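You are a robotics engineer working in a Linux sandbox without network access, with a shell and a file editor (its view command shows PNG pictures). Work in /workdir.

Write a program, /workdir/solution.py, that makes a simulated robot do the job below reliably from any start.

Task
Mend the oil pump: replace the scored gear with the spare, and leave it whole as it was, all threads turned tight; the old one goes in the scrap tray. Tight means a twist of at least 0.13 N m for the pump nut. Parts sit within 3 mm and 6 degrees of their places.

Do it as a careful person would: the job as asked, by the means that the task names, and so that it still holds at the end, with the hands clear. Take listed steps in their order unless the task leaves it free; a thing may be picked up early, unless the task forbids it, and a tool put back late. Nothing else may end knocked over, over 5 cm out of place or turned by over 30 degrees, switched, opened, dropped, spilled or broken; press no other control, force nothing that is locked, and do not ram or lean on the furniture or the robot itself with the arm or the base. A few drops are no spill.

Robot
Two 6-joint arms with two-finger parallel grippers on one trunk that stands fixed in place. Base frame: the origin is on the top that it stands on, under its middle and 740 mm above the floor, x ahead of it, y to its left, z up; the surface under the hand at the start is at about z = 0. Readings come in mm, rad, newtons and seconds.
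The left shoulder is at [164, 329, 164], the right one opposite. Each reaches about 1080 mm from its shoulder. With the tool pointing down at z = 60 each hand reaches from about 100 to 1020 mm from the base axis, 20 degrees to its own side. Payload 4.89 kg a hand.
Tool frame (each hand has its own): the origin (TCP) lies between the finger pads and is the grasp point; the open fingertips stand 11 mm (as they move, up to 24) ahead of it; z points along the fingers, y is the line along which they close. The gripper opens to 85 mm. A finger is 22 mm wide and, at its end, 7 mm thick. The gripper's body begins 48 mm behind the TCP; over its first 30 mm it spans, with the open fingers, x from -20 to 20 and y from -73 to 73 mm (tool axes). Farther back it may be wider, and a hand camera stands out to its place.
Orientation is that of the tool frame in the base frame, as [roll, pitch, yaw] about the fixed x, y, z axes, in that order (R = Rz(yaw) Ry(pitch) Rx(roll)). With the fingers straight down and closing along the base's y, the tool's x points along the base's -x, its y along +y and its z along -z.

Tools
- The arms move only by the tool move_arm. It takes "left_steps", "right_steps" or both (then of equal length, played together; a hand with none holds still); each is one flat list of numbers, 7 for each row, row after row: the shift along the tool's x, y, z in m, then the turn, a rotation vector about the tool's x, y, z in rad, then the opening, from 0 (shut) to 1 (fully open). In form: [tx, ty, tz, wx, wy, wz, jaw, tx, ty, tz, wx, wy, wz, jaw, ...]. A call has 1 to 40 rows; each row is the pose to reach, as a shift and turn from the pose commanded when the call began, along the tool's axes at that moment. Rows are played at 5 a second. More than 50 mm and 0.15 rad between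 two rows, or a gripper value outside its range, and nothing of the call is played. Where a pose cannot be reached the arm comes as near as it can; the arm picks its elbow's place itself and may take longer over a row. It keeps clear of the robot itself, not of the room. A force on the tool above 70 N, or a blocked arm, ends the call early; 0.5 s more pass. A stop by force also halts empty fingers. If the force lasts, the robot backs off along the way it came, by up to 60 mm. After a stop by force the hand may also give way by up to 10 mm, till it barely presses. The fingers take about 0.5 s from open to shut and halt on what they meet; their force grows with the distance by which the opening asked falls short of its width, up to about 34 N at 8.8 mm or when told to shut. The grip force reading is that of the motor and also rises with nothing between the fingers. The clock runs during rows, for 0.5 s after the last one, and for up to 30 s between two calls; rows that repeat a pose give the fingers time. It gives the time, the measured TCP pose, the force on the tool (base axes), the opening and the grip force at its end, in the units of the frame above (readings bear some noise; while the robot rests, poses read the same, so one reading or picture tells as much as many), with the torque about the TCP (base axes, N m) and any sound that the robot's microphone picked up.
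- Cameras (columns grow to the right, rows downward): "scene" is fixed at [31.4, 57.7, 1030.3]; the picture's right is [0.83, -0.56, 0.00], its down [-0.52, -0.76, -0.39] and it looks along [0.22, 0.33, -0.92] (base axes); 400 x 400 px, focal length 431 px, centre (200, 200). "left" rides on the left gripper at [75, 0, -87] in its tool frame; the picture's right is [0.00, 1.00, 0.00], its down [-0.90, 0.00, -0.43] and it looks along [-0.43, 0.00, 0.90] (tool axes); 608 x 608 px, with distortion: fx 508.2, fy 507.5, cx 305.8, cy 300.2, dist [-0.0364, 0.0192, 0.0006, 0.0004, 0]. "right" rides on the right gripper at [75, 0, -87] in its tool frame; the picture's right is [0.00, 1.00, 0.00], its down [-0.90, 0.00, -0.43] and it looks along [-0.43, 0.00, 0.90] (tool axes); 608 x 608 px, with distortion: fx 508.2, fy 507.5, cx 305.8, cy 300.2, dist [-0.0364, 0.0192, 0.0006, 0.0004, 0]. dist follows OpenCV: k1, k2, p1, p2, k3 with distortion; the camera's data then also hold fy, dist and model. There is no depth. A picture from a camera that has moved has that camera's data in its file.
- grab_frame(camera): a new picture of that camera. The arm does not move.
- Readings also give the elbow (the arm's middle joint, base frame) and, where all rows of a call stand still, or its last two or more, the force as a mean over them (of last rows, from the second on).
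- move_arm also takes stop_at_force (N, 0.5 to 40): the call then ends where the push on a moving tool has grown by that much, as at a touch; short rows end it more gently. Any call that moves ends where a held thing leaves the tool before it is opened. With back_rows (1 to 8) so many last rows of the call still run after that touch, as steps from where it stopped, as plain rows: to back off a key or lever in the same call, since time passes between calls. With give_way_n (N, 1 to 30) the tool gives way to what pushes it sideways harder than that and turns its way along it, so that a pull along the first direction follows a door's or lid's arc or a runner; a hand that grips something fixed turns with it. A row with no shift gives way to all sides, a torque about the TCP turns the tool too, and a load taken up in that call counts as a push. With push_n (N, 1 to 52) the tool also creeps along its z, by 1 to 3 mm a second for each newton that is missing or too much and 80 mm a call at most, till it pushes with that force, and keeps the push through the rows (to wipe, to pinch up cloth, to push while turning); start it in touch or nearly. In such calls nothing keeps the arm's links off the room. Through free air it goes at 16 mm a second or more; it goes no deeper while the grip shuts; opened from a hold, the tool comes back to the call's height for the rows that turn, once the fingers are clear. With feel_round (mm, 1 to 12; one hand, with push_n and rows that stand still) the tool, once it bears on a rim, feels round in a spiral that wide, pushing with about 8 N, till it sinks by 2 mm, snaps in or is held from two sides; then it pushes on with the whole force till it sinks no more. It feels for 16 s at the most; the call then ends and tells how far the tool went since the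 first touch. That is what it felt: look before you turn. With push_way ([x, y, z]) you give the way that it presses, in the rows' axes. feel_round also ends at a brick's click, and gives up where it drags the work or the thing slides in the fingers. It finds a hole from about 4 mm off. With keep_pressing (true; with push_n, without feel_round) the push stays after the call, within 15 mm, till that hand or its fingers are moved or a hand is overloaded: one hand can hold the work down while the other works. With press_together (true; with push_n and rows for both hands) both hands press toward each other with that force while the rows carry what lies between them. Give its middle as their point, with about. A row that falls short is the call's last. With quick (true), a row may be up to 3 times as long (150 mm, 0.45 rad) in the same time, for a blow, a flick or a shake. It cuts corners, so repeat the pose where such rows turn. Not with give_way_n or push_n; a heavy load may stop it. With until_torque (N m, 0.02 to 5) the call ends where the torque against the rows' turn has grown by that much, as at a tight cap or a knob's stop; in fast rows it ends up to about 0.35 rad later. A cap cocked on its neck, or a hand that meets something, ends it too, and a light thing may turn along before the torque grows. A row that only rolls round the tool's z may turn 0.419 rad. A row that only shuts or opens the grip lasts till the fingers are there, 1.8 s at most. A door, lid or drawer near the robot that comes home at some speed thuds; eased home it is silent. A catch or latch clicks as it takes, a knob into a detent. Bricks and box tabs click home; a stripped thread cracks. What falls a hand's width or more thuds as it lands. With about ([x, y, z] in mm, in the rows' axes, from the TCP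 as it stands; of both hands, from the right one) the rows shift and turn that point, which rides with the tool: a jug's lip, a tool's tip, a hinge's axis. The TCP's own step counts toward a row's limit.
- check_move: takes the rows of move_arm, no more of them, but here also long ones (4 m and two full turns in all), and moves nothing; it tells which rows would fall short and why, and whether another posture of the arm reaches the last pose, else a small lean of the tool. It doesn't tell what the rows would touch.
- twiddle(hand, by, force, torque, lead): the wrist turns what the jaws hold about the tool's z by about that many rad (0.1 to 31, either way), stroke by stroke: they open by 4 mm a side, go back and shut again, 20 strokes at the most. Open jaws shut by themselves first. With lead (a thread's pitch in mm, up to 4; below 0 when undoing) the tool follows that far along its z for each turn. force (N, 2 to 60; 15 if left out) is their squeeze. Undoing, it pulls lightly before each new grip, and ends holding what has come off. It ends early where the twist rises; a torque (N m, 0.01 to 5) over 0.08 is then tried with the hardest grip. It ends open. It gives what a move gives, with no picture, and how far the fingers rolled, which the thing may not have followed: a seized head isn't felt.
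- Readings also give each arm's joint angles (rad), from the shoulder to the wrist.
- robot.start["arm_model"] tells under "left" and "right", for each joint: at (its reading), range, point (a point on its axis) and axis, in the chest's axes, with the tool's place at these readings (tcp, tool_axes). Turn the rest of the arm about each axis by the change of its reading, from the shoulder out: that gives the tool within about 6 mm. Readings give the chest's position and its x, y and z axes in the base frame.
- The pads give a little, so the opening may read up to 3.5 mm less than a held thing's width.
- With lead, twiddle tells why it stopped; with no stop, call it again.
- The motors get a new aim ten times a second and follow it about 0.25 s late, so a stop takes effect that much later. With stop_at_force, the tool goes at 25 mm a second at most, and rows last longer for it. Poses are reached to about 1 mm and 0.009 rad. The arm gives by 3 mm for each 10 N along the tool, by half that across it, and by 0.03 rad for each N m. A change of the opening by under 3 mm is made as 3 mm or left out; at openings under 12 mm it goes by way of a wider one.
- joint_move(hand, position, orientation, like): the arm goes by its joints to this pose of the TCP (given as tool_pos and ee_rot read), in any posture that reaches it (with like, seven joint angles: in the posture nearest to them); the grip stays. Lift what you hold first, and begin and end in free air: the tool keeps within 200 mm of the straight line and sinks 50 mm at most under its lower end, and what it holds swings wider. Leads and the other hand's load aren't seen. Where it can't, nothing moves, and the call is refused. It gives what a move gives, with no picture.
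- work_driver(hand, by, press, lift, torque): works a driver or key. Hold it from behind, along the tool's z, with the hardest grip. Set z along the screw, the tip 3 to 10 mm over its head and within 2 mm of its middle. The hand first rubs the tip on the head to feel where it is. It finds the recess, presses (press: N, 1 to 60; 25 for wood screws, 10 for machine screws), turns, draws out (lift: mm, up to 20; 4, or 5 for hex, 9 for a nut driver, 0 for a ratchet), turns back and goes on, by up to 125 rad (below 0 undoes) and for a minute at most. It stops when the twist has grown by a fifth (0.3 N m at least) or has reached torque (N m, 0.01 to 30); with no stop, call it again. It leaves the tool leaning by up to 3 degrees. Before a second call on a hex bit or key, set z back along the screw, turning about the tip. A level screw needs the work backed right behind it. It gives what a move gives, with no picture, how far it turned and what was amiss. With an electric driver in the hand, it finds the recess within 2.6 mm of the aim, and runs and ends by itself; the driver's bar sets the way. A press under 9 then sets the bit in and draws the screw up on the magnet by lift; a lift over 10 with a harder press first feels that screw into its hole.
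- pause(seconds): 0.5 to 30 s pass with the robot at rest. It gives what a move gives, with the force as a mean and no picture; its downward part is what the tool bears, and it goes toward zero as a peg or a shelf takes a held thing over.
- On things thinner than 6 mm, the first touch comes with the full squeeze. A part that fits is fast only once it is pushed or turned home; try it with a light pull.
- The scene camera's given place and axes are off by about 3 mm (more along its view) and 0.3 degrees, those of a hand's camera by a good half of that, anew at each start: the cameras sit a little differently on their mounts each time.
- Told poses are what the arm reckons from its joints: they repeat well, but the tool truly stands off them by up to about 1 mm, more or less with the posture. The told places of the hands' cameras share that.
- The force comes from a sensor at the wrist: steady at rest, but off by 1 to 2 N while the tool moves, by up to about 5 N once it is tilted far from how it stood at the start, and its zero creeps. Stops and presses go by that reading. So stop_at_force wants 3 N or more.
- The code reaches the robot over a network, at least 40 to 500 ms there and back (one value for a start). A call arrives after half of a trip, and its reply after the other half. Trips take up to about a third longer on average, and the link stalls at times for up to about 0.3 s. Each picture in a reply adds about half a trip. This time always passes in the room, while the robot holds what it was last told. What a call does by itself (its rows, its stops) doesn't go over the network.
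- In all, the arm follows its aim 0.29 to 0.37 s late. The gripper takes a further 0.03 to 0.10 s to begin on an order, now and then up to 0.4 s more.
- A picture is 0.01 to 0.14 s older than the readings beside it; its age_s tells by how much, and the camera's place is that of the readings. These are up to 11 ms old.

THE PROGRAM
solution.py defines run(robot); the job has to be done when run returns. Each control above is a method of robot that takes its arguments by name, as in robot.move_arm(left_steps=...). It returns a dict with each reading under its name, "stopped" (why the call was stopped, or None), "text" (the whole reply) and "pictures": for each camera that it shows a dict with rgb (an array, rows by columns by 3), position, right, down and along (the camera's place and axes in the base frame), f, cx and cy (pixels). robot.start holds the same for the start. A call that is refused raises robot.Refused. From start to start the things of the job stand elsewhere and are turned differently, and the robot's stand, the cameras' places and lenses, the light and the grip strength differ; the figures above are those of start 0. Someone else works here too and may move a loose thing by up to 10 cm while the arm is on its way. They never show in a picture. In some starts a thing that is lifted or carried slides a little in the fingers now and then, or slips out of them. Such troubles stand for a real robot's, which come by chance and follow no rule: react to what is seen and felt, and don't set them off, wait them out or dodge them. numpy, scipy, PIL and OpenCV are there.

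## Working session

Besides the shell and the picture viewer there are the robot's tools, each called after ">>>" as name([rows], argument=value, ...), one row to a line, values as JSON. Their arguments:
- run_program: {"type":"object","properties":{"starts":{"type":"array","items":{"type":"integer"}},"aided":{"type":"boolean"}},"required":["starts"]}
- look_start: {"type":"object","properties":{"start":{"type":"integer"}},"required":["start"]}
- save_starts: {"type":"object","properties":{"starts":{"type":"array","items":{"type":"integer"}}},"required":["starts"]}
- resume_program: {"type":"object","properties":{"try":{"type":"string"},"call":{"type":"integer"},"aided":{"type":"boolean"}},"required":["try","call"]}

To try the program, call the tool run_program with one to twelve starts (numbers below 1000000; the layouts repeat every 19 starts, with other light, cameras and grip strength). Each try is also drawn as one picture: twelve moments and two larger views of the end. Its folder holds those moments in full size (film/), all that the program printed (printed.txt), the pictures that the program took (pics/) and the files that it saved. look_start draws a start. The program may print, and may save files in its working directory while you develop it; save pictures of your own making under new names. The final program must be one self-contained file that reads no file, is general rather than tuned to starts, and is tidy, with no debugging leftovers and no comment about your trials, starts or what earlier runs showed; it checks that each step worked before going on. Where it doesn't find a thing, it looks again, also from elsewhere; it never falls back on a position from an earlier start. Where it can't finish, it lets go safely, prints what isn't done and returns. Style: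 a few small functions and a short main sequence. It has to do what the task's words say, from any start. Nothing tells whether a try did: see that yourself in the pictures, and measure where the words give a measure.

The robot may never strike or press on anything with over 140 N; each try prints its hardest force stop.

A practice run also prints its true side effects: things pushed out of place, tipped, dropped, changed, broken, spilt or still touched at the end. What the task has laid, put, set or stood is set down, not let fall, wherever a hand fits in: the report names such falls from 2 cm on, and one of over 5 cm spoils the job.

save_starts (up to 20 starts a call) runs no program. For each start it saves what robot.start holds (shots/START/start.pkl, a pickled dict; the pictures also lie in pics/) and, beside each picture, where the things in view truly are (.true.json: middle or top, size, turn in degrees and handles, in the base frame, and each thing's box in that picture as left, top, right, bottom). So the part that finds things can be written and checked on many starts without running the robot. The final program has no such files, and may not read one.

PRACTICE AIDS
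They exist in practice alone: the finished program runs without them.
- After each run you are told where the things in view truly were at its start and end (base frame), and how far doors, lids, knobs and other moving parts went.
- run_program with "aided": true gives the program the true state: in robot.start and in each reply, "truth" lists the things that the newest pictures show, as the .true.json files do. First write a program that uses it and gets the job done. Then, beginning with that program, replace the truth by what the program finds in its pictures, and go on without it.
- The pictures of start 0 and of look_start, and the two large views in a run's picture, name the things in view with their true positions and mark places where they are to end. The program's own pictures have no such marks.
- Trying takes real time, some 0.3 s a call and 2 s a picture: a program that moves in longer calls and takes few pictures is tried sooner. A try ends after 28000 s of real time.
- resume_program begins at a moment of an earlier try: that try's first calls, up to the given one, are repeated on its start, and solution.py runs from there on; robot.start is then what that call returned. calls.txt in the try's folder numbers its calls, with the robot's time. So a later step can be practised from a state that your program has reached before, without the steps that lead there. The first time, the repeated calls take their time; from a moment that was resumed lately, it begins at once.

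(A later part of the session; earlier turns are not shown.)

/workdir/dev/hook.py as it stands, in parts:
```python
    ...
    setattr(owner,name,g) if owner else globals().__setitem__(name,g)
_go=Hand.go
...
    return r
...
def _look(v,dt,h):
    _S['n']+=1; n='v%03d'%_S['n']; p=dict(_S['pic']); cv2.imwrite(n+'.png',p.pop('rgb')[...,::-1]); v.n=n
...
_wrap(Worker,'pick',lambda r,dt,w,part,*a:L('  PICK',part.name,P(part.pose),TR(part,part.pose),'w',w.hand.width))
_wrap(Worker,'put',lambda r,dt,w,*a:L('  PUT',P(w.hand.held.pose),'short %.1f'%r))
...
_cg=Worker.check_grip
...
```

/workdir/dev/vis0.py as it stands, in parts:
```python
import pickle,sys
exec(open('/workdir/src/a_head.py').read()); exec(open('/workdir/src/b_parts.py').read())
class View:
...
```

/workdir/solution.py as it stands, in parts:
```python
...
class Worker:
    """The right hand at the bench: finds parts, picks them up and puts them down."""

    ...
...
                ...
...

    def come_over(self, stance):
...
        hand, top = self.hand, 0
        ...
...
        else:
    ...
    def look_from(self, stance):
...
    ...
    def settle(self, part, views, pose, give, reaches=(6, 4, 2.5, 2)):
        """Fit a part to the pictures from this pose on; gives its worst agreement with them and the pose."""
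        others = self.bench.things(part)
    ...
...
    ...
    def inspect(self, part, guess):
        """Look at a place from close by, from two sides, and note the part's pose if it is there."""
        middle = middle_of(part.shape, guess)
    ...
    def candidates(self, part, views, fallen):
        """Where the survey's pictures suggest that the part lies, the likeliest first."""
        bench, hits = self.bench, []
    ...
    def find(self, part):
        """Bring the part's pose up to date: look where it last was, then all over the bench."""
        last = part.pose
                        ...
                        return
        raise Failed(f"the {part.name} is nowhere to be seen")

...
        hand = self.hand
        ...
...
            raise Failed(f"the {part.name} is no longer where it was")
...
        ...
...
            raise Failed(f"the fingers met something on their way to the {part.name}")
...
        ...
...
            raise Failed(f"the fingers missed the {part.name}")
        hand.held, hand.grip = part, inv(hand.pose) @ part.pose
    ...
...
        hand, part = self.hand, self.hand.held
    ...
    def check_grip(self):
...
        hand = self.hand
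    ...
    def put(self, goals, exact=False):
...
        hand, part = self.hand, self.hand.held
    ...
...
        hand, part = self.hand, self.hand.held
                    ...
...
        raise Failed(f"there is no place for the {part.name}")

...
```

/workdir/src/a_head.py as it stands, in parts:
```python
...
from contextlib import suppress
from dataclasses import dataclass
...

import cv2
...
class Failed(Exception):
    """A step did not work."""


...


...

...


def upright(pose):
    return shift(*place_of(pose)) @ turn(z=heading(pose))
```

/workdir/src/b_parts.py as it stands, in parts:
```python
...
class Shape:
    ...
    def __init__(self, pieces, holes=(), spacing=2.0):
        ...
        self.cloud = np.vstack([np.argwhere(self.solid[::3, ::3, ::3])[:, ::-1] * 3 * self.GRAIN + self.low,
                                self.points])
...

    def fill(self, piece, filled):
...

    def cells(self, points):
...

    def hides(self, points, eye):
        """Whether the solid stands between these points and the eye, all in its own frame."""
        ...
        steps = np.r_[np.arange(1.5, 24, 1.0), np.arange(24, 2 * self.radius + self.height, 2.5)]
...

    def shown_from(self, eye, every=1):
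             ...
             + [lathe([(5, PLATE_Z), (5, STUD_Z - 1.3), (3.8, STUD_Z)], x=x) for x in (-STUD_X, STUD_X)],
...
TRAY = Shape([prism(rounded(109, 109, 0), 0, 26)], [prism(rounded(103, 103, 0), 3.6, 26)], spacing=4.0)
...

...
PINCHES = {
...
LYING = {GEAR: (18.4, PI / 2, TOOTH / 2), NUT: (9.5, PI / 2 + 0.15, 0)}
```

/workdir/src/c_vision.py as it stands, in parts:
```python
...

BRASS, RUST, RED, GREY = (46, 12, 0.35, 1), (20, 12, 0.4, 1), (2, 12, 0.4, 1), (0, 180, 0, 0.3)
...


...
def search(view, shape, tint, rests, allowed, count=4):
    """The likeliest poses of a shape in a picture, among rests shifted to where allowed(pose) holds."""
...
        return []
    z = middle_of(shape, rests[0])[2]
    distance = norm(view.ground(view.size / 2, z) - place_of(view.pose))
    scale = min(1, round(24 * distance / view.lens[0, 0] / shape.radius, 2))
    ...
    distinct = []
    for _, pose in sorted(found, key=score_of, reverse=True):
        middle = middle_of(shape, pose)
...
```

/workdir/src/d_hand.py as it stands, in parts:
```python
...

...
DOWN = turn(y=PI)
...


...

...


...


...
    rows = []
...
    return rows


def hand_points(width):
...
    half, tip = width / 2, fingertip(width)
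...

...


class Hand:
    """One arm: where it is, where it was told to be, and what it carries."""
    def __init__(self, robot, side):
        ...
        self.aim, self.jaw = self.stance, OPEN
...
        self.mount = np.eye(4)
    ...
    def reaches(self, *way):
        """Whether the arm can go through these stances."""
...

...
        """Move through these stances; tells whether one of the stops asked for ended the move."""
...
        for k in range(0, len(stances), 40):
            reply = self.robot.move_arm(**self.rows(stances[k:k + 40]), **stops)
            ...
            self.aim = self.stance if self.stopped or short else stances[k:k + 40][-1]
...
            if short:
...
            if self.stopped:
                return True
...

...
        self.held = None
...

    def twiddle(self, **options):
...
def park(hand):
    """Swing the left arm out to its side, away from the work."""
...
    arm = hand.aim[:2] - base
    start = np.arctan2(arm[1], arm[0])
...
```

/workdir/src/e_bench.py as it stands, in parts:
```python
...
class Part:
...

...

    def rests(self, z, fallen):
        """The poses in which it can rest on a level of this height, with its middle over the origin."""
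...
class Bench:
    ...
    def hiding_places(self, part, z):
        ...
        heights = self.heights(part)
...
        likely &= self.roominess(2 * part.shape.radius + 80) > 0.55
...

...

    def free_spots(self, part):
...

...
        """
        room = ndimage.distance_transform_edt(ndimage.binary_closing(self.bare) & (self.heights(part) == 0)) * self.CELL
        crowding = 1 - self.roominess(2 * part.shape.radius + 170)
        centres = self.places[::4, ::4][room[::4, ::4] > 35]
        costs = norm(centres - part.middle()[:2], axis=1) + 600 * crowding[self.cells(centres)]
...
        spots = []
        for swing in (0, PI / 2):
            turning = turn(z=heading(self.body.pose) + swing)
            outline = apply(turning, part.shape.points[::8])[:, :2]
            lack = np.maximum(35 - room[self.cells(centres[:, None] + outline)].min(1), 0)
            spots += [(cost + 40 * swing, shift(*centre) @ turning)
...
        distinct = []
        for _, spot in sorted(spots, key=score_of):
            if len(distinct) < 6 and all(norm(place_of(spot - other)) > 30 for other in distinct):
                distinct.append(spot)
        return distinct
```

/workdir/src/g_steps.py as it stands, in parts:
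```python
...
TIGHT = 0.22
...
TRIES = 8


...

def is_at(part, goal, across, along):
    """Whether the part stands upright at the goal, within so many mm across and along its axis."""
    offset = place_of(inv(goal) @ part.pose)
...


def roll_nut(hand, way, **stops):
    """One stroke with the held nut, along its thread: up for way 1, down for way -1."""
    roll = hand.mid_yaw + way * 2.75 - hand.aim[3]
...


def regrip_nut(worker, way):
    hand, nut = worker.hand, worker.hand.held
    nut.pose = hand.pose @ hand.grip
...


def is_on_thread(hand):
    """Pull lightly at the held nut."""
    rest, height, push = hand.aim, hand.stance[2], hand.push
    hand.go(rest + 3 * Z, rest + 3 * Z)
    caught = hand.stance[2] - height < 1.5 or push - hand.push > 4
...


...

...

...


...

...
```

View /workdir/runs/016_start0/v033.png

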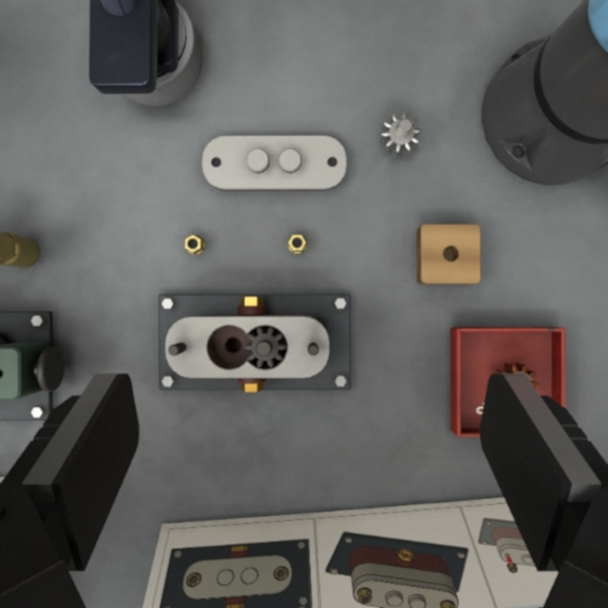

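```bash
cd /workdir; cp -r src /tmp/src_v1
python3 - <<'E'
import re
def sub(f,a,b,n=1):
    s=open(f).read(); assert s.count(a)>=1,(f,a); open(f,'w').write(s.replace(a,b) if n==0 else s.replace(a,b,n))
sub('src/a_head.py','from dataclasses import dataclass\n','from dataclasses import dataclass\nfrom itertools import product\n')
sub('src/a_head.py','''    """A step did not work."""
''','''    """A step did not work."""


class OutOfReach(Failed):
    """The arm fell short of a pose."""
''')
f='src/b_parts.py'
sub(f,'''                                self.points])
''','''                                self.points])
        self.core = ndimage.binary_erosion(self.solid, iterations=3)
''')
sub(f,'''    def hides(self, points, eye):''','''    def cells(self, points):
        cells = ((points - self.low) / self.GRAIN + 0.5).astype(int).clip(0, self.size - 1)
        return cells[..., 2], cells[..., 1], cells[..., 0]

    def hides(self, points, eye):''')
sub(f,'''        cells = (points[:, None] + rays[:, None] * steps[:, None] - self.low) / self.GRAIN
        cells = (cells + 0.5).astype(int).clip(0, self.size - 1)
        return self.solid[cells[..., 2], cells[..., 1], cells[..., 0]].any(1)
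''','''        return self.solid[self.cells(points[:, None] + rays[:, None] * steps[:, None])].any(1)
''')
sub(f,'''             [lathe([(20.5, 45), (20.5, PLATE_Z)], x=x) for x in (-SHAFT_X, SHAFT_X)], spacing=3.0)''',
'''             [lathe([(radius, low), (radius, high)], x=x) for x in (-SHAFT_X, SHAFT_X)
              for radius, low, high in ((20.5, 45, PLATE_Z), (7.2, 28, 45))], spacing=3.0)''')
s=open(f).read()
s+='''
# Where fingers can pinch a part however it lies: the middle of the pinch, its line and its width.
PINCHES = {
    GEAR: [((0, 0, 28), (*line, 0), 38) for line in polygon(1, 20, 0, 0, 0)[:10]] + [((0, 0, 29), (0, 0, 1), 58)]
          + [((0, 0, 52), (*line, 0), 14) for line in polygon(1, 12, 0, 0, 0)[:6]],
    NUT: [((0, 0, 8), (*line, 0), 19) for line in polygon(1, 12, 0, 0, 0)[:6]] + [((0, 0, 7.5), (0, 0, 1), 15)],
    PLATE: [((x, 0, 6), (0, 1, 0), 56) for x in (-45, -25, 0, 25, 45)] + [((0, 0, 17), (1, 0, 0), 56)]
           + [((x, y, 6), (0, 0, 1), 12) for x in (-42, 42) for y in (-16, 16)]}
# The tilt from which a part comes to stand when it is let go.
RIGHTS_ITSELF = {GEAR: 0.1, NUT: 0.6, PLATE: 1.1}
# A part on its side: the height of its middle, its tilt and its roll.
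LYING = {GEAR: (18.4, PI / 2, TOOTH / 2), NUT: (9.5, PI / 2 + 0.15, 0)}
'''
open(f,'w').write(s)
f='src/e_bench.py'
sub(f,'''LYING = {GEAR: (18.4, PI / 2, TOOTH / 2), NUT: (9.5, PI / 2 + 0.15, 0)}


''','')
sub(f,'''    def is_twin(self, part, pose):
        """Whether another part of the same shape is known to be at this pose."""
        return any(shape is part.shape and norm(middle_of(shape, place) - middle_of(shape, pose)) < 12
                   for shape, place in self.things(part))
''','''    def has_room(self, part, pose):
        """Whether the part can be at this pose, with neither the bench nor another part in its place."""
        cloud, middle = apply(pose, part.shape.cloud), middle_of(part.shape, pose)
        return cloud[:, 2].min() > -4 and not any(
            shape.core[shape.cells(apply(inv(place), cloud))].mean() > 0.04
            or (shape is part.shape and norm(middle_of(shape, place) - middle) < 12) for shape, place in self.things(part))
''')
sub(f,'''        likely = (np.abs(heights - z) < 8) & (~self.bare | (heights > 0))''','''        likely = (np.abs(heights - z) < 24) & (~self.bare | (heights > 0))''')
s=open(f).read()
i=s.index('    def free_spots')
s=s[:i]+'''    def free_spots(self, part):
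        """Upright poses on the bare bench with room round the part, the handiest first.

        Small parts keep off the pump's sides, where the plate passes.
        """
        room = ndimage.distance_transform_edt(ndimage.binary_closing(self.bare) & (self.heights(part) == 0)) * self.CELL
        crowding = 1 - self.roominess(2 * part.shape.radius + 170)
        centres = self.places[::4, ::4][room[::4, ::4] > 35]
        costs = norm(centres - part.middle()[:2], axis=1) + 600 * crowding[self.cells(centres)]
        if part is not self.plate:
            costs += 100 * (np.abs((centres - self.body.pose[:2, 3]) @ self.body.pose[:2, 0]) < 115)
        spots = []
        for swing in (0, PI / 2):
            turning = turn(z=heading(self.body.pose) + swing)
            outline = apply(turning, part.shape.points[::8])[:, :2]
            lack = np.maximum(35 - room[self.cells(centres[:, None] + outline)].min(1), 0)
            spots += [(cost + 40 * swing, shift(*centre) @ turning)
                      for cost, centre in zip((costs + 12 * lack)[lack < 18], centres[lack < 18])]
        distinct = []
        for _, spot in sorted(spots, key=lambda hit: hit[0]):
            if len(distinct) < 6 and all(norm(place_of(spot - other)) > 30 for other in distinct):
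                distinct.append(spot)
        return distinct
'''
open(f,'w').write(s)
f='src/d_hand.py'
sub(f,'''def between(start, end, step, swing=0.14):
    """The stances from start to end, a row apart; a plain roll takes longer rows."""
    gap = end - start
    if norm(gap[:3]) < 3 and norm(gap[4:]) < 0.02:
        swing = max(swing, 0.39)
    count = int(max(1, np.ceil(norm(gap[:3]) / step), np.ceil(norm(gap[3:]) / swing)))
    return list(np.linspace(start, end, count + 1)[1:])
''','''def backed(stance, distance):
    """The stance drawn back along the fingers."""
    return np.r_[apply(pose_of(stance), (0, 0, -distance)), stance[3:]]


def raised(stance, height):
    return np.r_[stance[:2], max(stance[2], height), stance[3:]]


def rows_along(way, step, swing):
    """The stances that follow the first of a way, at most a step and a swing apart."""
    rows = []
    for start, end in zip(way, way[1:]):
        count = max(1, norm((end - start)[:3]) / step, np.abs(end - start)[3:].sum() / swing)
        rows += list(np.linspace(start, end, int(np.ceil(count)) + 1)[1:])
    return rows
''')
sub(f,'''def hand_points(width):
    """Points on the underside of fingers, body, camera and wrist, in the tool frame."""''','''def hand_points(width):
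    """Points on the underside of fingers, body, camera and flange, in the tool frame."""''')
sub(f,'''class Hand:''','''def wrist_points(pose):
    """Points under the three housings of the right arm's wrist."""
    outer = apply(pose, (0, 0, -242))
    arm = outer[:2] - BASES["right"]
    plane = np.arctan2(arm[1], arm[0]) - np.arcsin(min(133 / norm(arm), 1))
    across = np.array([-np.sin(plane), np.cos(plane), 0])
    link = np.cross(across, pose[:3, 2])
    inner = outer + 100 * link / norm(link)
    return np.array([centre + (x, y, -55) for centre in (outer, inner, inner - 127 * across)
                     for x, y in product((-45, 0, 45), repeat=2)])


class Hand:''')
sub(f,'''Z, YAW, LEAN = np.eye(6)[2:5]
''','''Z, YAW = np.eye(6)[2:4]
BASES = {"left": np.array([60.0, 420.0]), "right": np.array([60.0, -420.0])}
''')
sub(f,'self.held = self.grip = self.white = None','self.held = self.grip = self.sighted = self.white = None')
sub(f,'''        stances = [s for a, b in zip([self.aim, *way], way) for s in between(a, b, 120, 0.6)]
        return "short" not in self.robot.check_move(**self.rows(stances[:40]))["text"]

    def go(self, *way, step=42, **stops):''','''        return "short" not in self.robot.check_move(**self.rows(rows_along([self.aim, *way], 120, 0.6)[:40]))["text"]

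    def go(self, *way, step=42, swing=0.14, **stops):''')
sub(f,'''        stances = [s for a, b in zip([self.aim, *way], way) for s in between(a, b, step)]
''','''        stances = rows_along([self.aim, *way], step, swing)
''')
sub(f,'''            if self.held and ("left the tool" in self.stopped or self.width < self.held.width / 2):
                raise Failed(f"the {self.held.name} slipped out of the fingers")
            if short or (self.stopped and not (stops and "asked" in self.stopped)):
                raise Failed("the arm did not get there: " + (self.stopped or "out of reach"))
''','''            if self.held and ("left the tool" in self.stopped or self.width < 6):
                lost, self.held = self.held, None
                raise Failed(f"the {lost.name} slipped out of the fingers")
            if self.stopped and not (stops and "asked" in self.stopped):
                raise Failed("the arm was " + self.stopped)
            if short:
                raise OutOfReach("the arm does not reach there")
''')
sub(f,'''    def let_go(self, jaw):
        self.held = None
        self.set_jaw(jaw)
''','''    def let_go(self, gap=GAP):
        self.held = None
        self.set_jaw(min(self.width + gap, OPEN))
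''')
sub(f,'OPEN, SHUT = 85.0, 0.0','OPEN, SHUT, GAP = 85.0, 0.0, 17.0')
sub(f,'''    base = np.array([60.0, 420.0])
''','''    base = BASES["left"]
''')
E
cat > src/f_work.py <<'E'


# ---------------------------------------------------------------- looking and handling

SURVEY = [np.array([x, y, z, 0, 0.445, 0]) for x, y, z in (
    (290, 160, 420), (370, 260, 360), (300, 20, 360), (420, 110, 360), (200, 210, 340), (300, -140, 360))]
YAWS = np.arange(-1.57, 3.7, 0.52)
LEANS = np.linspace(-1.1, 1.1, 45)
SURE, CLEAR = 0.3, 0.45


def pinches(part):
    """Tool poses in which the fingers can pinch a part as it lies, with its width there and a cost."""
    for (middle, line, width), side in product(PINCHES[part.shape], (1, -1)):
        x, y, z = side * part.pose[:3, :3] @ line
        if abs(z) > 0.6:
            continue
        level = shift(*apply(part.pose, middle)) @ turn(z=np.arctan2(-x, y)) @ turn(x=np.arcsin(z))
        for lean, overlap in product(LEANS[7::3], (4, 10)):
            tool = level @ turn(y=lean) @ DOWN @ shift(z=overlap - fingertip(width))
            cloud = apply(inv(tool) @ part.pose, part.shape.points)
            between = cloud[(np.abs(cloud[:, 0]) < 12) & (cloud[:, 2] < fingertip(width) + 1)]
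            if cloud[:, 2].min() > -42 and np.abs(between[:, 1]).max() < width / 2 + 2.5:
                yield tool, width, 0.5 * abs(lean) + 2 * abs(z) + 2 / overlap + 0.01 * abs(middle[0])


def landing(shape, grip, width):
    """The best way to put down a part that is held so: its cost and the tool's pose over the origin."""
    ups = np.c_[np.sin(LEANS), np.zeros(len(LEANS)), -np.cos(LEANS)]
    tilts = np.arccos((ups @ grip[:3, 2]).clip(-1, 1))
    depth, reach = (-(points @ ups.T).min(0) for points in (apply(grip, shape.points), hand_points(width)))
    unsteady = np.minimum(np.abs(tilts - LYING.get(shape, (0, PI))[1]), PI - tilts)
    costs = 3 * tilts + 0.5 * np.abs(LEANS) + np.maximum(reach - depth, 0) * (0.3 if shape is NUT else 3)
    costs += (tilts > RIGHTS_ITSELF[shape]) * (5 + 15 * unsteady)
    k = costs.argmin()
    tool = turn(y=LEANS[k]) @ DOWN
    return costs[k], shift(*-middle_of(shape, tool @ grip)[:2], max(depth[k], reach[k] + 2)) @ tool


class Worker:
    """The right hand at the bench: finds parts, picks them up and puts them down."""

    def __init__(self, robot):
        self.hand, self.bench = Hand(robot, "right"), Bench()

    def choose(self, part, options):
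        """Of options (tool pose, width, cost), the cheapest that the arm reaches clear of all but the part."""
        hand, ranked = self.hand, []
        solid, dangers = self.bench.heights(part), self.bench.dangers(part)
        shapes = {width: np.vstack([hand_points(width), hand_points(min(width + GAP, OPEN))])
                  for width in {option[1] for option in options}}
        for k, (tool, width, cost) in enumerate(options):
            points, yaw = np.vstack([apply(tool, shapes[width]), wrist_points(tool)]), stance_of(tool, 1.0)[3]
            cells = self.bench.cells(points)
            if (points[:, 2] > solid[cells]).all():
                crowding = np.maximum(dangers[cells] + 3 - points[:, 2], 0).mean()
                ranked.append((cost + 10 * crowding + 0.2 * abs(yaw - hand.aim[3]) + 0.3 * abs(yaw - 0.8), k))
        for _, k in sorted(ranked)[:40]:
            stance = stance_of(options[k][0], 1.0)
            if hand.reaches(raised(hand.aim, 170), raised(stance, 170), stance):
                return k, stance
        raise OutOfReach(f"the hand has no room at the {part.name}")

    def come_over(self, stance):
        """Bring hand and load over everything on the way, to this stance or straight above it."""
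        hand, top = self.hand, 0
        points, dangers = hand_points(max(hand.jaw, hand.width)), self.bench.dangers(hand.held)
        if hand.held:
            points = np.vstack([points, apply(hand.grip, hand.held.shape.points)])
        for passing in [hand.aim, *rows_along([hand.aim, stance], 5, 0.07)]:
            passed = np.vstack([apply(pose_of(passing), points), wrist_points(pose_of(passing))])
            top = max(top, passing[2] + (dangers[self.bench.cells(passed)] - passed[:, 2]).max() + 9)
        start, end = raised(hand.aim, top), raised(stance, top)
        if not hand.held:
            hand.go(start, end, end)
        elif hand.go(start, step=5, stop_at_force=20):
            raise Failed(f"the {hand.held.name} is stuck")
        else:
            hand.go(end, end, step=15)

    def look_from(self, stance):
        """A picture from this stance, or from as near it as the arm gets."""
        with suppress(OutOfReach):
            self.come_over(stance)
            if self.hand.aim[2] > stance[2] + 1:
                self.hand.go(stance, stance)
        return self.hand.look()

    def survey(self, stances):
        self.hand.set_jaw(OPEN)
        views = [self.look_from(stance) for stance in stances if self.hand.reaches(stance)]
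        self.bench.note_bare(views)
        return views

    def settle(self, part, views, pose, give, reaches=(6, 4, 2.5, 2)):
        """Fit a part to the pictures from this pose on; gives its worst agreement with them and the pose."""
        others = self.bench.things(part)
        pose = fit(views, [(part.shape, pose)], give, others, reaches=reaches)[0] @ pose
        score = min(view.agreement(part.shape, pose, part.tint, others) for view in views)
        return score * self.bench.has_room(part, pose), pose

    def recognise(self, part, views, guess):
        """The part's pose near the guess in two pictures, or None."""
        middle, best = middle_of(part.shape, guess), (SURE, None)
        level = self.bench.heights(part)[self.bench.cells(middle)]

        def near(pose, slack):
            return norm(middle_of(part.shape, pose)[:2] - middle[:2]) < 45 + slack

        for rests in [part.spins(shift(*-middle[:2]) @ guess)] + [
                part.rests(level + lift, fallen) for lift in (0, 14, -12, 26) if level + lift >= 0 for fallen in (0, 1)]:
            for _, pose in search(views[0], part.shape, part.tint, rests, near, 3):
                pose = self.settle(part, views[:1], pose, (2, 2, 0, 0, 0, 0.05), (4, 2.5))[1]
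                best = max(best, self.settle(part, views, pose, (3, 3, 3, 0.03, 0.03, 0.05)), key=score_of)
                if best[0] > CLEAR:
                    break
            if best[0] > CLEAR:
                break
        if best[1] is not None and tilt(best[1]) > 0.04:
            best = max(best, self.settle(part, views, best[1], (3, 3, 3, 0.1, 0.1, 0.1)), key=score_of)
        return best[1]

    def inspect(self, part, guess):
        """Look at a place from close by, from two sides, and note the part's pose if it is there."""
        middle = middle_of(part.shape, guess)
        over = shift(*middle[:2], max(middle[2] + 60 + 1.2 * part.shape.radius, 120))
        stance = self.choose(part, [(over @ turn(z=yaw) @ DOWN, OPEN, 0) for yaw in YAWS])[1]
        self.hand.jaw = OPEN
        aside = np.r_[25 * pose_of(stance)[:3, 1], 0, 0, 0]
        pose = self.recognise(part, [self.look_from(stance + side * aside) for side in (-1, 1)], guess)
        if pose is None:
            return False
        if tilt(pose) < 0.05:
            pose = shift(z=-pose[2, 3] * (pose[2, 3] < 2.5)) @ upright(pose)
        part.pose = pose
        return True

    def candidates(self, part, views, fallen):
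        """Where the survey's pictures suggest that the part lies, the likeliest first."""
        bench, hits = self.bench, []
        top = bench.heights(part)[bench.cells(place_of(bench.seat(42, 0)))]
        for z in (0, top) if fallen and part is not bench.tray else (0,):
            rests = part.rests(z, False) + (part.rests(z, True)[::2] if fallen else [])
            allowed = bench.hiding_places(part, z)
            hits += [hit for view in views for hit in search(view, part.shape, part.tint, rests, allowed)]
        distinct = []
        for score, pose in sorted(hits, key=score_of, reverse=True):
            middle = middle_of(part.shape, pose)
            if score > 0.2 and bench.has_room(part, shift(z=12) @ pose) and all(
                    norm(middle - middle_of(part.shape, other)) > 25 for other in distinct):
                distinct.append(pose)
        return distinct[:3]

    def find(self, part):
        """Bring the part's pose up to date: look where it last was, then all over the bench."""
        last = part.pose
        if last is not None and self.inspect(part, last):
            return
        part.pose = None
        for stances, fallen in ((SURVEY[:3], last is not None), (SURVEY[3:], True)):
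            for guess in self.candidates(part, self.survey(stances), fallen):
                with suppress(OutOfReach):
                    if self.inspect(part, guess):
                        return
        raise Failed(f"the {part.name} is nowhere to be seen")

    def pick(self, part, options=None):
        """Take hold of a part that was just found, after a last look; by default from above, as it stands."""
        hand = self.hand
        options = options or [(part.pose @ grasp, part.width, 0) for grasp in part.grasps()]
        k, stance = self.choose(part, options)
        hand.jaw = options[k][1] + GAP
        view = self.look_from(backed(stance, 55))
        score, pose = self.settle(part, [view], part.pose, (1.5, 1.5, 0, 0, 0, 0.03))
        if score < 0.7 * SURE:
            raise Failed(f"the {part.name} is no longer where it was")
        stance, part.pose = stance_of(pose @ inv(part.pose) @ pose_of(stance), stance[3]), pose
        hand.go(backed(stance, 45))
        if hand.go(backed(stance, 12), stance, step=4, stop_at_force=7):
            raise Failed(f"the fingers met something on their way to the {part.name}")
        self.take_hold(part, options[k][1])

    def take_hold(self, part, width):
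        hand = self.hand
        hand.set_jaw(SHUT)
        if abs(hand.width - width) > 4.5:
            raise Failed(f"the fingers missed the {part.name}")
        hand.held, hand.grip = part, inv(hand.pose) @ part.pose
        hand.grip = shift(y=-middle_of(part.shape, hand.grip)[1]) @ hand.grip

    def sight_grip(self, guess):
        """The pose in the fingers that the held part shows in a new picture."""
        hand, part = self.hand, self.hand.held
        view, best = hand.look(), (0.2, guess)
        for slide, swing in product((0, 3, 6, 9), (0, -0.12, 0.12)):
            pose = hand.pose @ shift(z=slide + 15) @ turn(y=swing) @ shift(z=-15) @ guess
            pose = fit([view], [(part.shape, pose)], (1.5, 0.4, 2, 0.005, 0.03, 0.03), axes=hand.pose,
                       reaches=(7, 5, 3, 2))[0] @ pose
            best = max(best, (view.agreement(part.shape, pose, part.tint), inv(hand.pose) @ pose), key=score_of)
            if best[0] > 0.55:
                break
        return best[1]

    def check_grip(self):
        """Allow for a slide of the held part in the fingers since it was last sighted."""
        hand = self.hand
        sighted = self.sight_grip(hand.sighted)
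        before, now = (apply(grip, hand.held.shape.points) for grip in (hand.sighted, sighted))
        if norm(np.cross(now - before, SIGHT), axis=1).mean() > 0.5:
            hand.grip, hand.sighted = sighted @ inv(hand.sighted) @ hand.grip, sighted

    def put(self, goals, exact=False):
        """Lower the held part toward one of the goals, till it touches; tells how far short of it it ended."""
        hand, part = self.hand, self.hand.held
        k, stance = self.choose(part, [(goal @ inv(hand.grip), hand.width, 0) for goal in goals])
        self.come_over(stance + 8 * Z)
        if exact:
            self.check_grip()
            stance = stance_of(goals[k] @ inv(hand.grip), stance[3])
            hand.go(raised(stance, hand.aim[2]))
        try:
            if not hand.go(stance + 5 * Z, step=2 if exact else 5, stop_at_force=7):
                hand.go(stance - 6 * Z, step=1, stop_at_force=4)
        finally:
            part.pose = hand.pose @ hand.grip
        return part.pose[2, 3] - goals[k][2, 3]

    def release(self):
        self.hand.let_go()
        self.hand.go(self.hand.aim + 50 * Z)

    def set_down(self):
        """Put the held part on a free spot of the bench, as near upright as the grip allows."""
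        hand, part = self.hand, self.hand.held
        rest = landing(part.shape, hand.grip, hand.width)[1] @ hand.grip
        if tilt(rest) < 0.03:
            rest = np.eye(4)
        turns = YAWS if part is not self.bench.plate else np.array([0, PI]) - heading(rest)
        spots = self.bench.free_spots(part)
        for group in (spots[:1], spots[1:2], spots[2:]) if tilt(rest) < 0.03 else (spots,):
            with suppress(OutOfReach):
                if self.put([spot @ turn(z=angle) @ rest for spot in group for angle in turns]) < 10:
                    if part is self.bench.plate and 0.1 < tilt(rest) < PI / 2:
                        hand.go(np.r_[hand.aim[:2], part.grasp_z, hand.aim[3], 0, 0], step=3, swing=0.05, stop_at_force=25)
                        part.pose = shift(*hand.aim[:2]) @ turn(z=heading(part.pose))
                    return self.release()
        raise Failed(f"there is no place for the {part.name}")

    def rearrange(self, part):
        """Pinch a fallen or hemmed-in part wherever it can be had, and set it down in the open."""
        self.pick(part, [(tool, width, cost + landing(part.shape, inv(tool) @ part.pose, width)[0])
                         for tool, width, cost in pinches(part)])
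        self.set_down()
        self.find(part)
E
python3 - <<'E'
def sub(f,a,b,n=1):
    s=open(f).read(); assert s.count(a)>=1,(f,a); open(f,'w').write(s.replace(a,b) if n==0 else s.replace(a,b,n))
sub('/workdir/src/a_head.py','''def upright(pose):''','''def score_of(hit):
    return hit[0]


def upright(pose):''')
f='/workdir/src/c_vision.py'
sub(f,'key=lambda hit: -hit[0]','key=score_of, reverse=True',0)
sub(f,'key=lambda hit: hit[0]','key=score_of',0)
sub(f,'''(2, 12, 0.4, 1), (0, 180, 0, 0.3)
''','''(2, 12, 0.4, 1), (0, 180, 0, 0.3)
SIGHT = (-0.54, 0, 0.84)  # from the hand's camera to a thing in the fingers, in the tool frame
''')
sub(f,'''    z = middle_of(shape, rests[0])[2]
''','''    if not rests:
        return []
    z = middle_of(shape, rests[0])[2]
''')
f='/workdir/src/e_bench.py'
sub(f,'key=lambda hit: hit[0]','key=score_of',0)
sub(f,'''    def rests(self, z, fallen):''','''    def grasps(self):
        """Tool poses, in the part's frame, that hold it from above along its axis."""
        first, step = {PLATE: (0, PI), NUT: (PI / 2, FLAT), GEAR: (0, PI / 12)}[self.shape]
        return [shift(z=self.grasp_z) @ turn(z=first + yaw) @ DOWN for yaw in np.arange(0, 2 * PI - 0.01, step)]

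    def rests(self, z, fallen):''')
f='/workdir/src/g_steps.py'
s=open(f).read().replace('key=lambda hit: hit[0]','key=score_of')
a=s.index('def is_at(');b=s.index('def tell_gears(')
s=s[:a]+'''def is_at(part, goal, across, along):
    """Whether the part stands upright at the goal, within so many mm across and along its axis."""
    offset = place_of(inv(goal) @ part.pose)
    return norm(offset[:2]) < across and abs(offset[2]) < along and tilt(part.pose) < 0.1


def roll_nut(hand, way, **stops):
    """One stroke with the held nut, along its thread: up for way 1, down for way -1."""
    roll = hand.mid_yaw + way * 2.75 - hand.aim[3]
    return hand.go(hand.aim + roll * (YAW + Z * PITCH / (2 * PI)), swing=ROLL, **stops)


def regrip_nut(worker, way):
    hand, nut = worker.hand, worker.hand.held
    nut.pose = hand.pose @ hand.grip
    hand.let_go(11)
    hand.go(hand.aim - way * STROKE * YAW, swing=ROLL)
    worker.take_hold(nut, nut.width)


def is_on_thread(hand):
    """Pull lightly at the held nut."""
    rest, height, push = hand.aim, hand.stance[2], hand.push
    hand.go(rest + 3 * Z, rest + 3 * Z)
    caught = hand.stance[2] - height < 1.5 or push - hand.push > 4
    if caught:
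        hand.go(rest)
    return caught


def unscrew(worker, nut):
    nut.pose = upright(nut.pose)
    worker.pick(nut)
    for _ in range(14):
        if not is_on_thread(worker.hand):
            return
        roll_nut(worker.hand, 1)
        if not is_on_thread(worker.hand):
            return
        regrip_nut(worker, 1)
    raise Failed(f"the {nut.name} does not come off")


def take(worker, part):
    """Get a part that was just found into the hand, upright and free to be lifted."""
    if part.shape is NUT and any(is_at(part, worker.bench.seat(x, NUT_Z), 4, 14) for x in (-STUD_X, STUD_X)):
        return unscrew(worker, part)
    for _ in range(4):
        if tilt(part.pose) < 0.01:
            with suppress(OutOfReach):
                return worker.pick(part)
        worker.rearrange(part)
    raise Failed(f"the {part.name} does not stand up")


def set_aside(worker, part):
    """Take a part off the pump and stand it on the bench."""
    worker.survey(SURVEY[:1])
    worker.find(part)
    if part.pose[2, 3] > 1 or tilt(part.pose) > 0.01:
        take(worker, part)
        if part.pose[2, 3] > 1:
            return worker.set_down()
        worker.release()


'''+s[b:]
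s=s.replace('STROKE = 5 * FLAT\n','STROKE, ROLL = 5 * FLAT, 0.39\nTRIES = 8\n')
a=s.index('def insert(');b=s.index('def attempt(')
s=s[:a]+'''def insert(worker, part, seat, turns):
    """Bring a part that was just found into its seat, trying a little differently where it catches."""
    take(worker, part)
    worker.hand.sighted = worker.sight_grip(worker.hand.grip)
    for x, y, angle in [(0, 0, 0), (0.9, 0, 0.08), (-0.9, 0, -0.08), (0, 0.9, 0.16), (0, -0.9, -0.16)]:
        goal = seat @ shift(x, y) @ turn(z=angle * (part.shape is GEAR))
        if worker.put([goal @ turn(z=other) for other in turns], exact=True) < 2.5:
            worker.release()
            return worker.find(part)
    raise Failed(f"the {part.name} does not go into its seat")


def refit(worker, part, seat, turns):
    """See to it that a part sits in its seat."""
    worker.find(part)
    if not is_at(part, seat, 2, 2):
        insert(worker, part, seat, turns)
    if not is_at(part, seat, 2, 2):
        raise Failed(f"the {part.name} is not in its seat")


def fit_spare(worker):
    refit(worker, worker.bench.spare, meshing_pose(worker), np.arange(10) * TOOTH)


def fit_plate(worker):
    refit(worker, worker.bench.plate, worker.bench.seat(0, PLATE_Z), [0, PI])


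def run_down(worker, nut):
    """Turn a nut down its stud, and then tight; tells whether the torque was reached."""
    hand = worker.hand
    nut.pose = upright(nut.pose)
    worker.pick(nut)
    for _ in range(12):
        if roll_nut(hand, -1, until_torque=0.12) or (hand.pose @ hand.grip)[2, 3] < NUT_Z + 1.8:
            break
        regrip_nut(worker, -1)
    nut.pose = hand.pose @ hand.grip
    for _ in range(3):
        hand.twiddle(by=12, lead=PITCH, force=30, torque=TIGHT)
        if hand.stopped:
            break
    tight = "torque asked for" in hand.stopped
    hand.go(hand.aim + 50 * Z)
    return tight


def fasten(worker, nut, x):
    """Put a nut on its stud and turn it tight."""
    seat = worker.bench.seat(x, NUT_Z)
    worker.find(nut)
    if not is_at(nut, seat, 2.5, 12):
        insert(worker, nut, seat @ shift(z=THREAD_Z - NUT_Z), YAWS)
    if not is_at(nut, seat, 2.5, 12):
        raise Failed(f"the {nut.name} is not on its stud")
    tight = run_down(worker, nut)
    worker.find(nut)
    if not (tight and is_at(nut, seat, 2.5, 2)):
        raise Failed(f"the {nut.name} is not tight")


def recover(worker):
    """After a mishap: set down what is still held, or let it go where it rests, and lift the hand clear."""
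    hand = worker.hand
    if hand.held:
        with suppress(Failed):
            worker.set_down()
    with suppress(Failed):
        if hand.held:
            hand.go(np.r_[hand.aim[:2], 20, hand.aim[3:]], step=3, stop_at_force=5)
    with suppress(Failed):
        if hand.jaw == SHUT:
            hand.let_go()
        hand.go(raised(hand.aim, 170))


'''+s[b:]
s=s.replace('worker.hand.go(np.r_[worker.hand.aim[:2], 320, worker.hand.aim[3:]])','worker.hand.go(raised(worker.hand.aim, 320))')
s=s.replace('@ turn(z=angle) for angle in np.arange(12) * PI / 6])','@ turn(z=yaw) for yaw in YAWS])')
open(f,'w').write(s)
f='/workdir/dev/hook.py'
sub(f,"L('  PUT',P(r[0]),'short %.1f'%r[1]))","L('  PUT',P(w.hand.held.pose),'short %.1f'%r))\n_wrap(Worker,'choose',lambda r,dt,w,part,o:L('    choose',len(o),F(r[1],2),'w',o[r[0]][1],'cost %.1f'%o[r[0]][2],'cpu %.1f'%dt))\n_wrap(Worker,'sight_grip',lambda r,dt,w,g:L('  SIGHT',F(middle_of(w.hand.held.shape,r)-middle_of(w.hand.held.shape,g)),F(np.degrees(Rotation.from_matrix((r@inv(g))[:3,:3]).as_rotvec()))))")
sub(f,"def _look(v,dt,h):","""_go=Hand.go
def _go2(h,*way,**k):
    r=_go(h,*way,**k)
    if k.get('step')==2: L('    lateral error',F((h.stance-way[-1])[:2]))
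    return r
Hand.go=_go2
def _look(v,dt,h):""")
E
dev/build.sh
```

```text
1279 solution.py
```

```bash
cd /workdir; python3 - <<'E'
f='src/f_work.py'; s=open(f).read()
a=s.index('    def set_down(');b=s.index('    def rearrange(')
s=s[:a]+'''    def set_down(self):
        """Put the held part on a free spot of the bench, as near upright as the grip allows."""
        hand, bench, part = self.hand, self.bench, self.hand.held
        rest = landing(part.shape, hand.grip, hand.width)[1] @ hand.grip
        turns = np.array([0, PI]) - heading(rest) if part is bench.plate else YAWS
        if self.put([spot @ turn(z=angle) @ rest for spot in bench.free_spots(part) for angle in turns]) > 10:
            bench.bare &= norm(bench.places - part.middle()[:2], axis=2) > 20
            raise Failed(f"something lies where the {part.name} was to go")
        if part is bench.plate and 0.1 < tilt(rest) < PI / 2:
            # With its low end on the bench, the plate swings level between the fingers.
            hand.go(np.r_[hand.aim[:2], part.grasp_z, hand.aim[3], 0, 0], step=3, swing=0.05, stop_at_force=25)
            part.pose = shift(*hand.aim[:2]) @ turn(z=heading(part.pose))
        self.release()

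'''+s[b:]
s=s.replace('''        k, stance = self.choose(part, [(goal @ inv(hand.grip), hand.width, 0) for goal in goals])
''','''        k, stance = self.choose(part, [(goal @ inv(hand.grip), hand.width, norm((goal - hand.pose)[:2, 3]) / 100)
                                       for goal in goals])
''')
open(f,'w').write(s)
E
dev/build.sh
```

```text
1277 solution.py
```

>>> run_program(starts=[0,2,3,5], aided=true)

```text
start 0: the program ran to its end; ended at 862 s after 445 calls; force stops 0; side effects: none; picture: runs/017_start0/film.png
truly, at the start (base frame, mm): pump end plate middle [300.0, 105.0, 81.0], turned -90.0 degrees; pump nut middle [300.0, 165.0, 90.0], turned -90.0 degrees; pump nut middle [300.0, 45.0, 90.0], turned -90.0 degrees; scrap tray top [340.0, 365.0, 4.0], turned -90.0 degrees; leaflet middle [571.0, 225.0, 133.0], turned -86.0 degrees; scrap tray middle [340.0, 365.0, 13.0], turned -90.0 degrees
truly, at the end (base frame, mm): pump end plate middle [300.0, 105.0, 81.0], turned -90.0 degrees; pump nut middle [300.0, 165.0, 90.0], turned -71.0 degrees; pump nut middle [300.0, 45.0, 90.0], turned -164.0 degrees; scored gear middle [340.0, 365.0, 33.0], turned -116.0 degrees; scrap tray top [340.0, 365.0, 4.0], turned -90.0 degrees; gear block middle [210.0, 305.0, 12.0], turned -90.0 degrees; leaflet middle [571.0, 225.0, 133.0], turned -86.0 degrees; scrap tray middle [340.0, 365.0, 13.0], turned -90.0 degrees
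862 The pump is mended.

start 2: the program ran to its end; ended at 946 s after 490 calls; force stops 0; side effects: none; picture: runs/017_start2/film.png
truly, at the start (base frame, mm): spare middle [120.0, 152.0, 29.0], turned 74.0 degrees; pump end plate middle [350.0, 55.0, 81.0], turned -90.0 degrees; pump nut middle [350.0, 115.0, 90.0], turned -90.0 degrees; pump nut middle [350.0, -5.0, 90.0], turned -90.0 degrees; scrap tray top [397.0, 212.0, 4.0], turned -95.0 degrees; leaflet middle [616.0, 116.0, 133.0], turned -82.0 degrees; leaflet middle [589.0, -375.0, 133.0], turned -90.0 degrees; shop rag middle [958.0, 379.0, 154.0], its own corners [[955.0, 274.0, 143.0], [944.0, 377.0, 141.0], [985.0, 495.0, 141.0], [922.0, 369.0, 141.0]], 42% lying open; starter motor middle [949.0, -111.0, 182.0], turned -100.0 degrees
truly, at the end (base frame, mm): pump end plate middle [350.0, 55.0, 81.0], turned -90.0 degrees; pump nut middle [350.0, 115.0, 90.0], turned -104.0 degrees; pump nut middle [350.0, -5.0, 90.0], turned -162.0 degrees; scored gear middle [396.0, 212.0, 33.0], turned -59.0 degrees; scrap tray top [397.0, 212.0, 4.0], turned -95.0 degrees; outlet holder middle [255.0, -190.0, 40.0], turned -90.0 degrees; scrap tray middle [397.0, 212.0, 13.0], turned -95.0 degrees; leaflet middle [616.0, 116.0, 133.0], turned -82.0 degrees; outlet holder middle [255.0, -265.0, 40.0], turned -90.0 degrees; gear block middle [260.0, 255.0, 12.0], turned -90.0 degrees
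478 Trouble: the fingers missed the spare gear
946 The pump is mended.

start 3: the program ran to its end; ended at 819 s after 450 calls; force stops 0; side effects: none; picture: runs/017_start3/film.png
truly, at the start (base frame, mm): spare middle [365.0, 206.0, 29.0], turned 144.0 degrees; pump end plate middle [350.0, 55.0, 81.0], turned -90.0 degrees; pump nut middle [350.0, 115.0, 90.0], turned -90.0 degrees; pump nut middle [350.0, -5.0, 90.0], turned -90.0 degrees; scrap tray top [390.0, 315.0, 4.0], turned -90.0 degrees; scrap tray middle [390.0, 315.0, 13.0], turned -90.0 degrees; leaflet middle [574.0, 135.0, 133.0], turned -86.0 degrees; outlet holder middle [255.0, -190.0, 40.0], turned -90.0 degrees; gear block middle [260.0, 255.0, 12.0], turned -90.0 degrees; outlet holder middle [255.0, -265.0, 40.0], turned -90.0 degrees
truly, at the end (base frame, mm): pump end plate middle [351.0, 55.0, 81.0], turned -90.0 degrees; pump nut middle [350.0, 115.0, 90.0], turned -101.0 degrees; pump nut middle [350.0, -5.0, 90.0], turned -104.0 degrees; scored gear middle [390.0, 315.0, 33.0], turned -53.0 degrees; scrap tray top [390.0, 315.0, 4.0], turned -90.0 degrees; leaflet middle [574.0, 135.0, 133.0], turned -86.0 degrees; gear block middle [260.0, 255.0, 12.0], turned -90.0 degrees; scrap tray middle [390.0, 315.0, 13.0], turned -90.0 degrees
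819 The pump is mended.

start 5: the program ran to its end; ended at 1387 s after 679 calls; force stops 0; side effects: none; picture: runs/017_start5/film.png
truly, at the start (base frame, mm): spare middle [353.0, 226.0, 29.0], turned 123.0 degrees; pump end plate middle [250.0, 105.0, 81.0], turned -90.0 degrees; pump nut middle [250.0, 165.0, 90.0], turned -90.0 degrees; pump nut middle [250.0, 45.0, 90.0], turned -90.0 degrees; leaflet middle [525.0, 211.0, 133.0], turned -97.0 degrees; scrap tray middle [290.0, 365.0, 13.0], turned -90.0 degrees; shop rag middle [858.0, 429.0, 154.0], its own corners [[855.0, 324.0, 143.0], [844.0, 427.0, 141.0], [885.0, 545.0, 141.0], [822.0, 419.0, 141.0]], 42% lying open; outlet holder middle [155.0, -140.0, 40.0], turned -90.0 degrees
truly, at the end (base frame, mm): drive gear middle [250.0, 121.0, 52.0], turned -90.0 degrees; spare middle [354.0, 154.0, 22.0], turned -55.0 degrees; pump end plate middle [127.0, 41.0, 11.0], turned -90.0 degrees; pump nut middle [138.0, 162.0, 8.0], turned -150.0 degrees; pump nut middle [343.0, -18.0, 8.0], turned -150.0 degrees; scored gear middle [291.0, 368.0, 33.0], turned -84.0 degrees; scrap tray top [290.0, 365.0, 4.0], turned -90.0 degrees; gear block middle [160.0, 305.0, 12.0], turned -90.0 degrees; outlet holder middle [155.0, -140.0, 40.0], turned -90.0 degrees; scrap tray middle [290.0, 365.0, 13.0], turned -90.0 degrees; leaflet middle [525.0, 211.0, 133.0], turned -97.0 degrees; outlet holder middle [155.0, -215.0, 40.0], turned -90.0 degrees
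524 Trouble: the spare gear is nowhere to be seen
645 Trouble: the spare gear is nowhere to be seen
763 Trouble: the spare gear is nowhere to be seen
884 Trouble: the spare gear is nowhere to be seen
1006 Trouble: the spare gear is nowhere to be seen
1124 Trouble: the spare gear is nowhere to be seen
1249 Trouble: the spare gear is nowhere to be seen
1374 Trouble: the spare gear is nowhere to be seen
1387 Not done: fit the spare gear; put the end plate back; tighten the first nut; tighten the second nut
```

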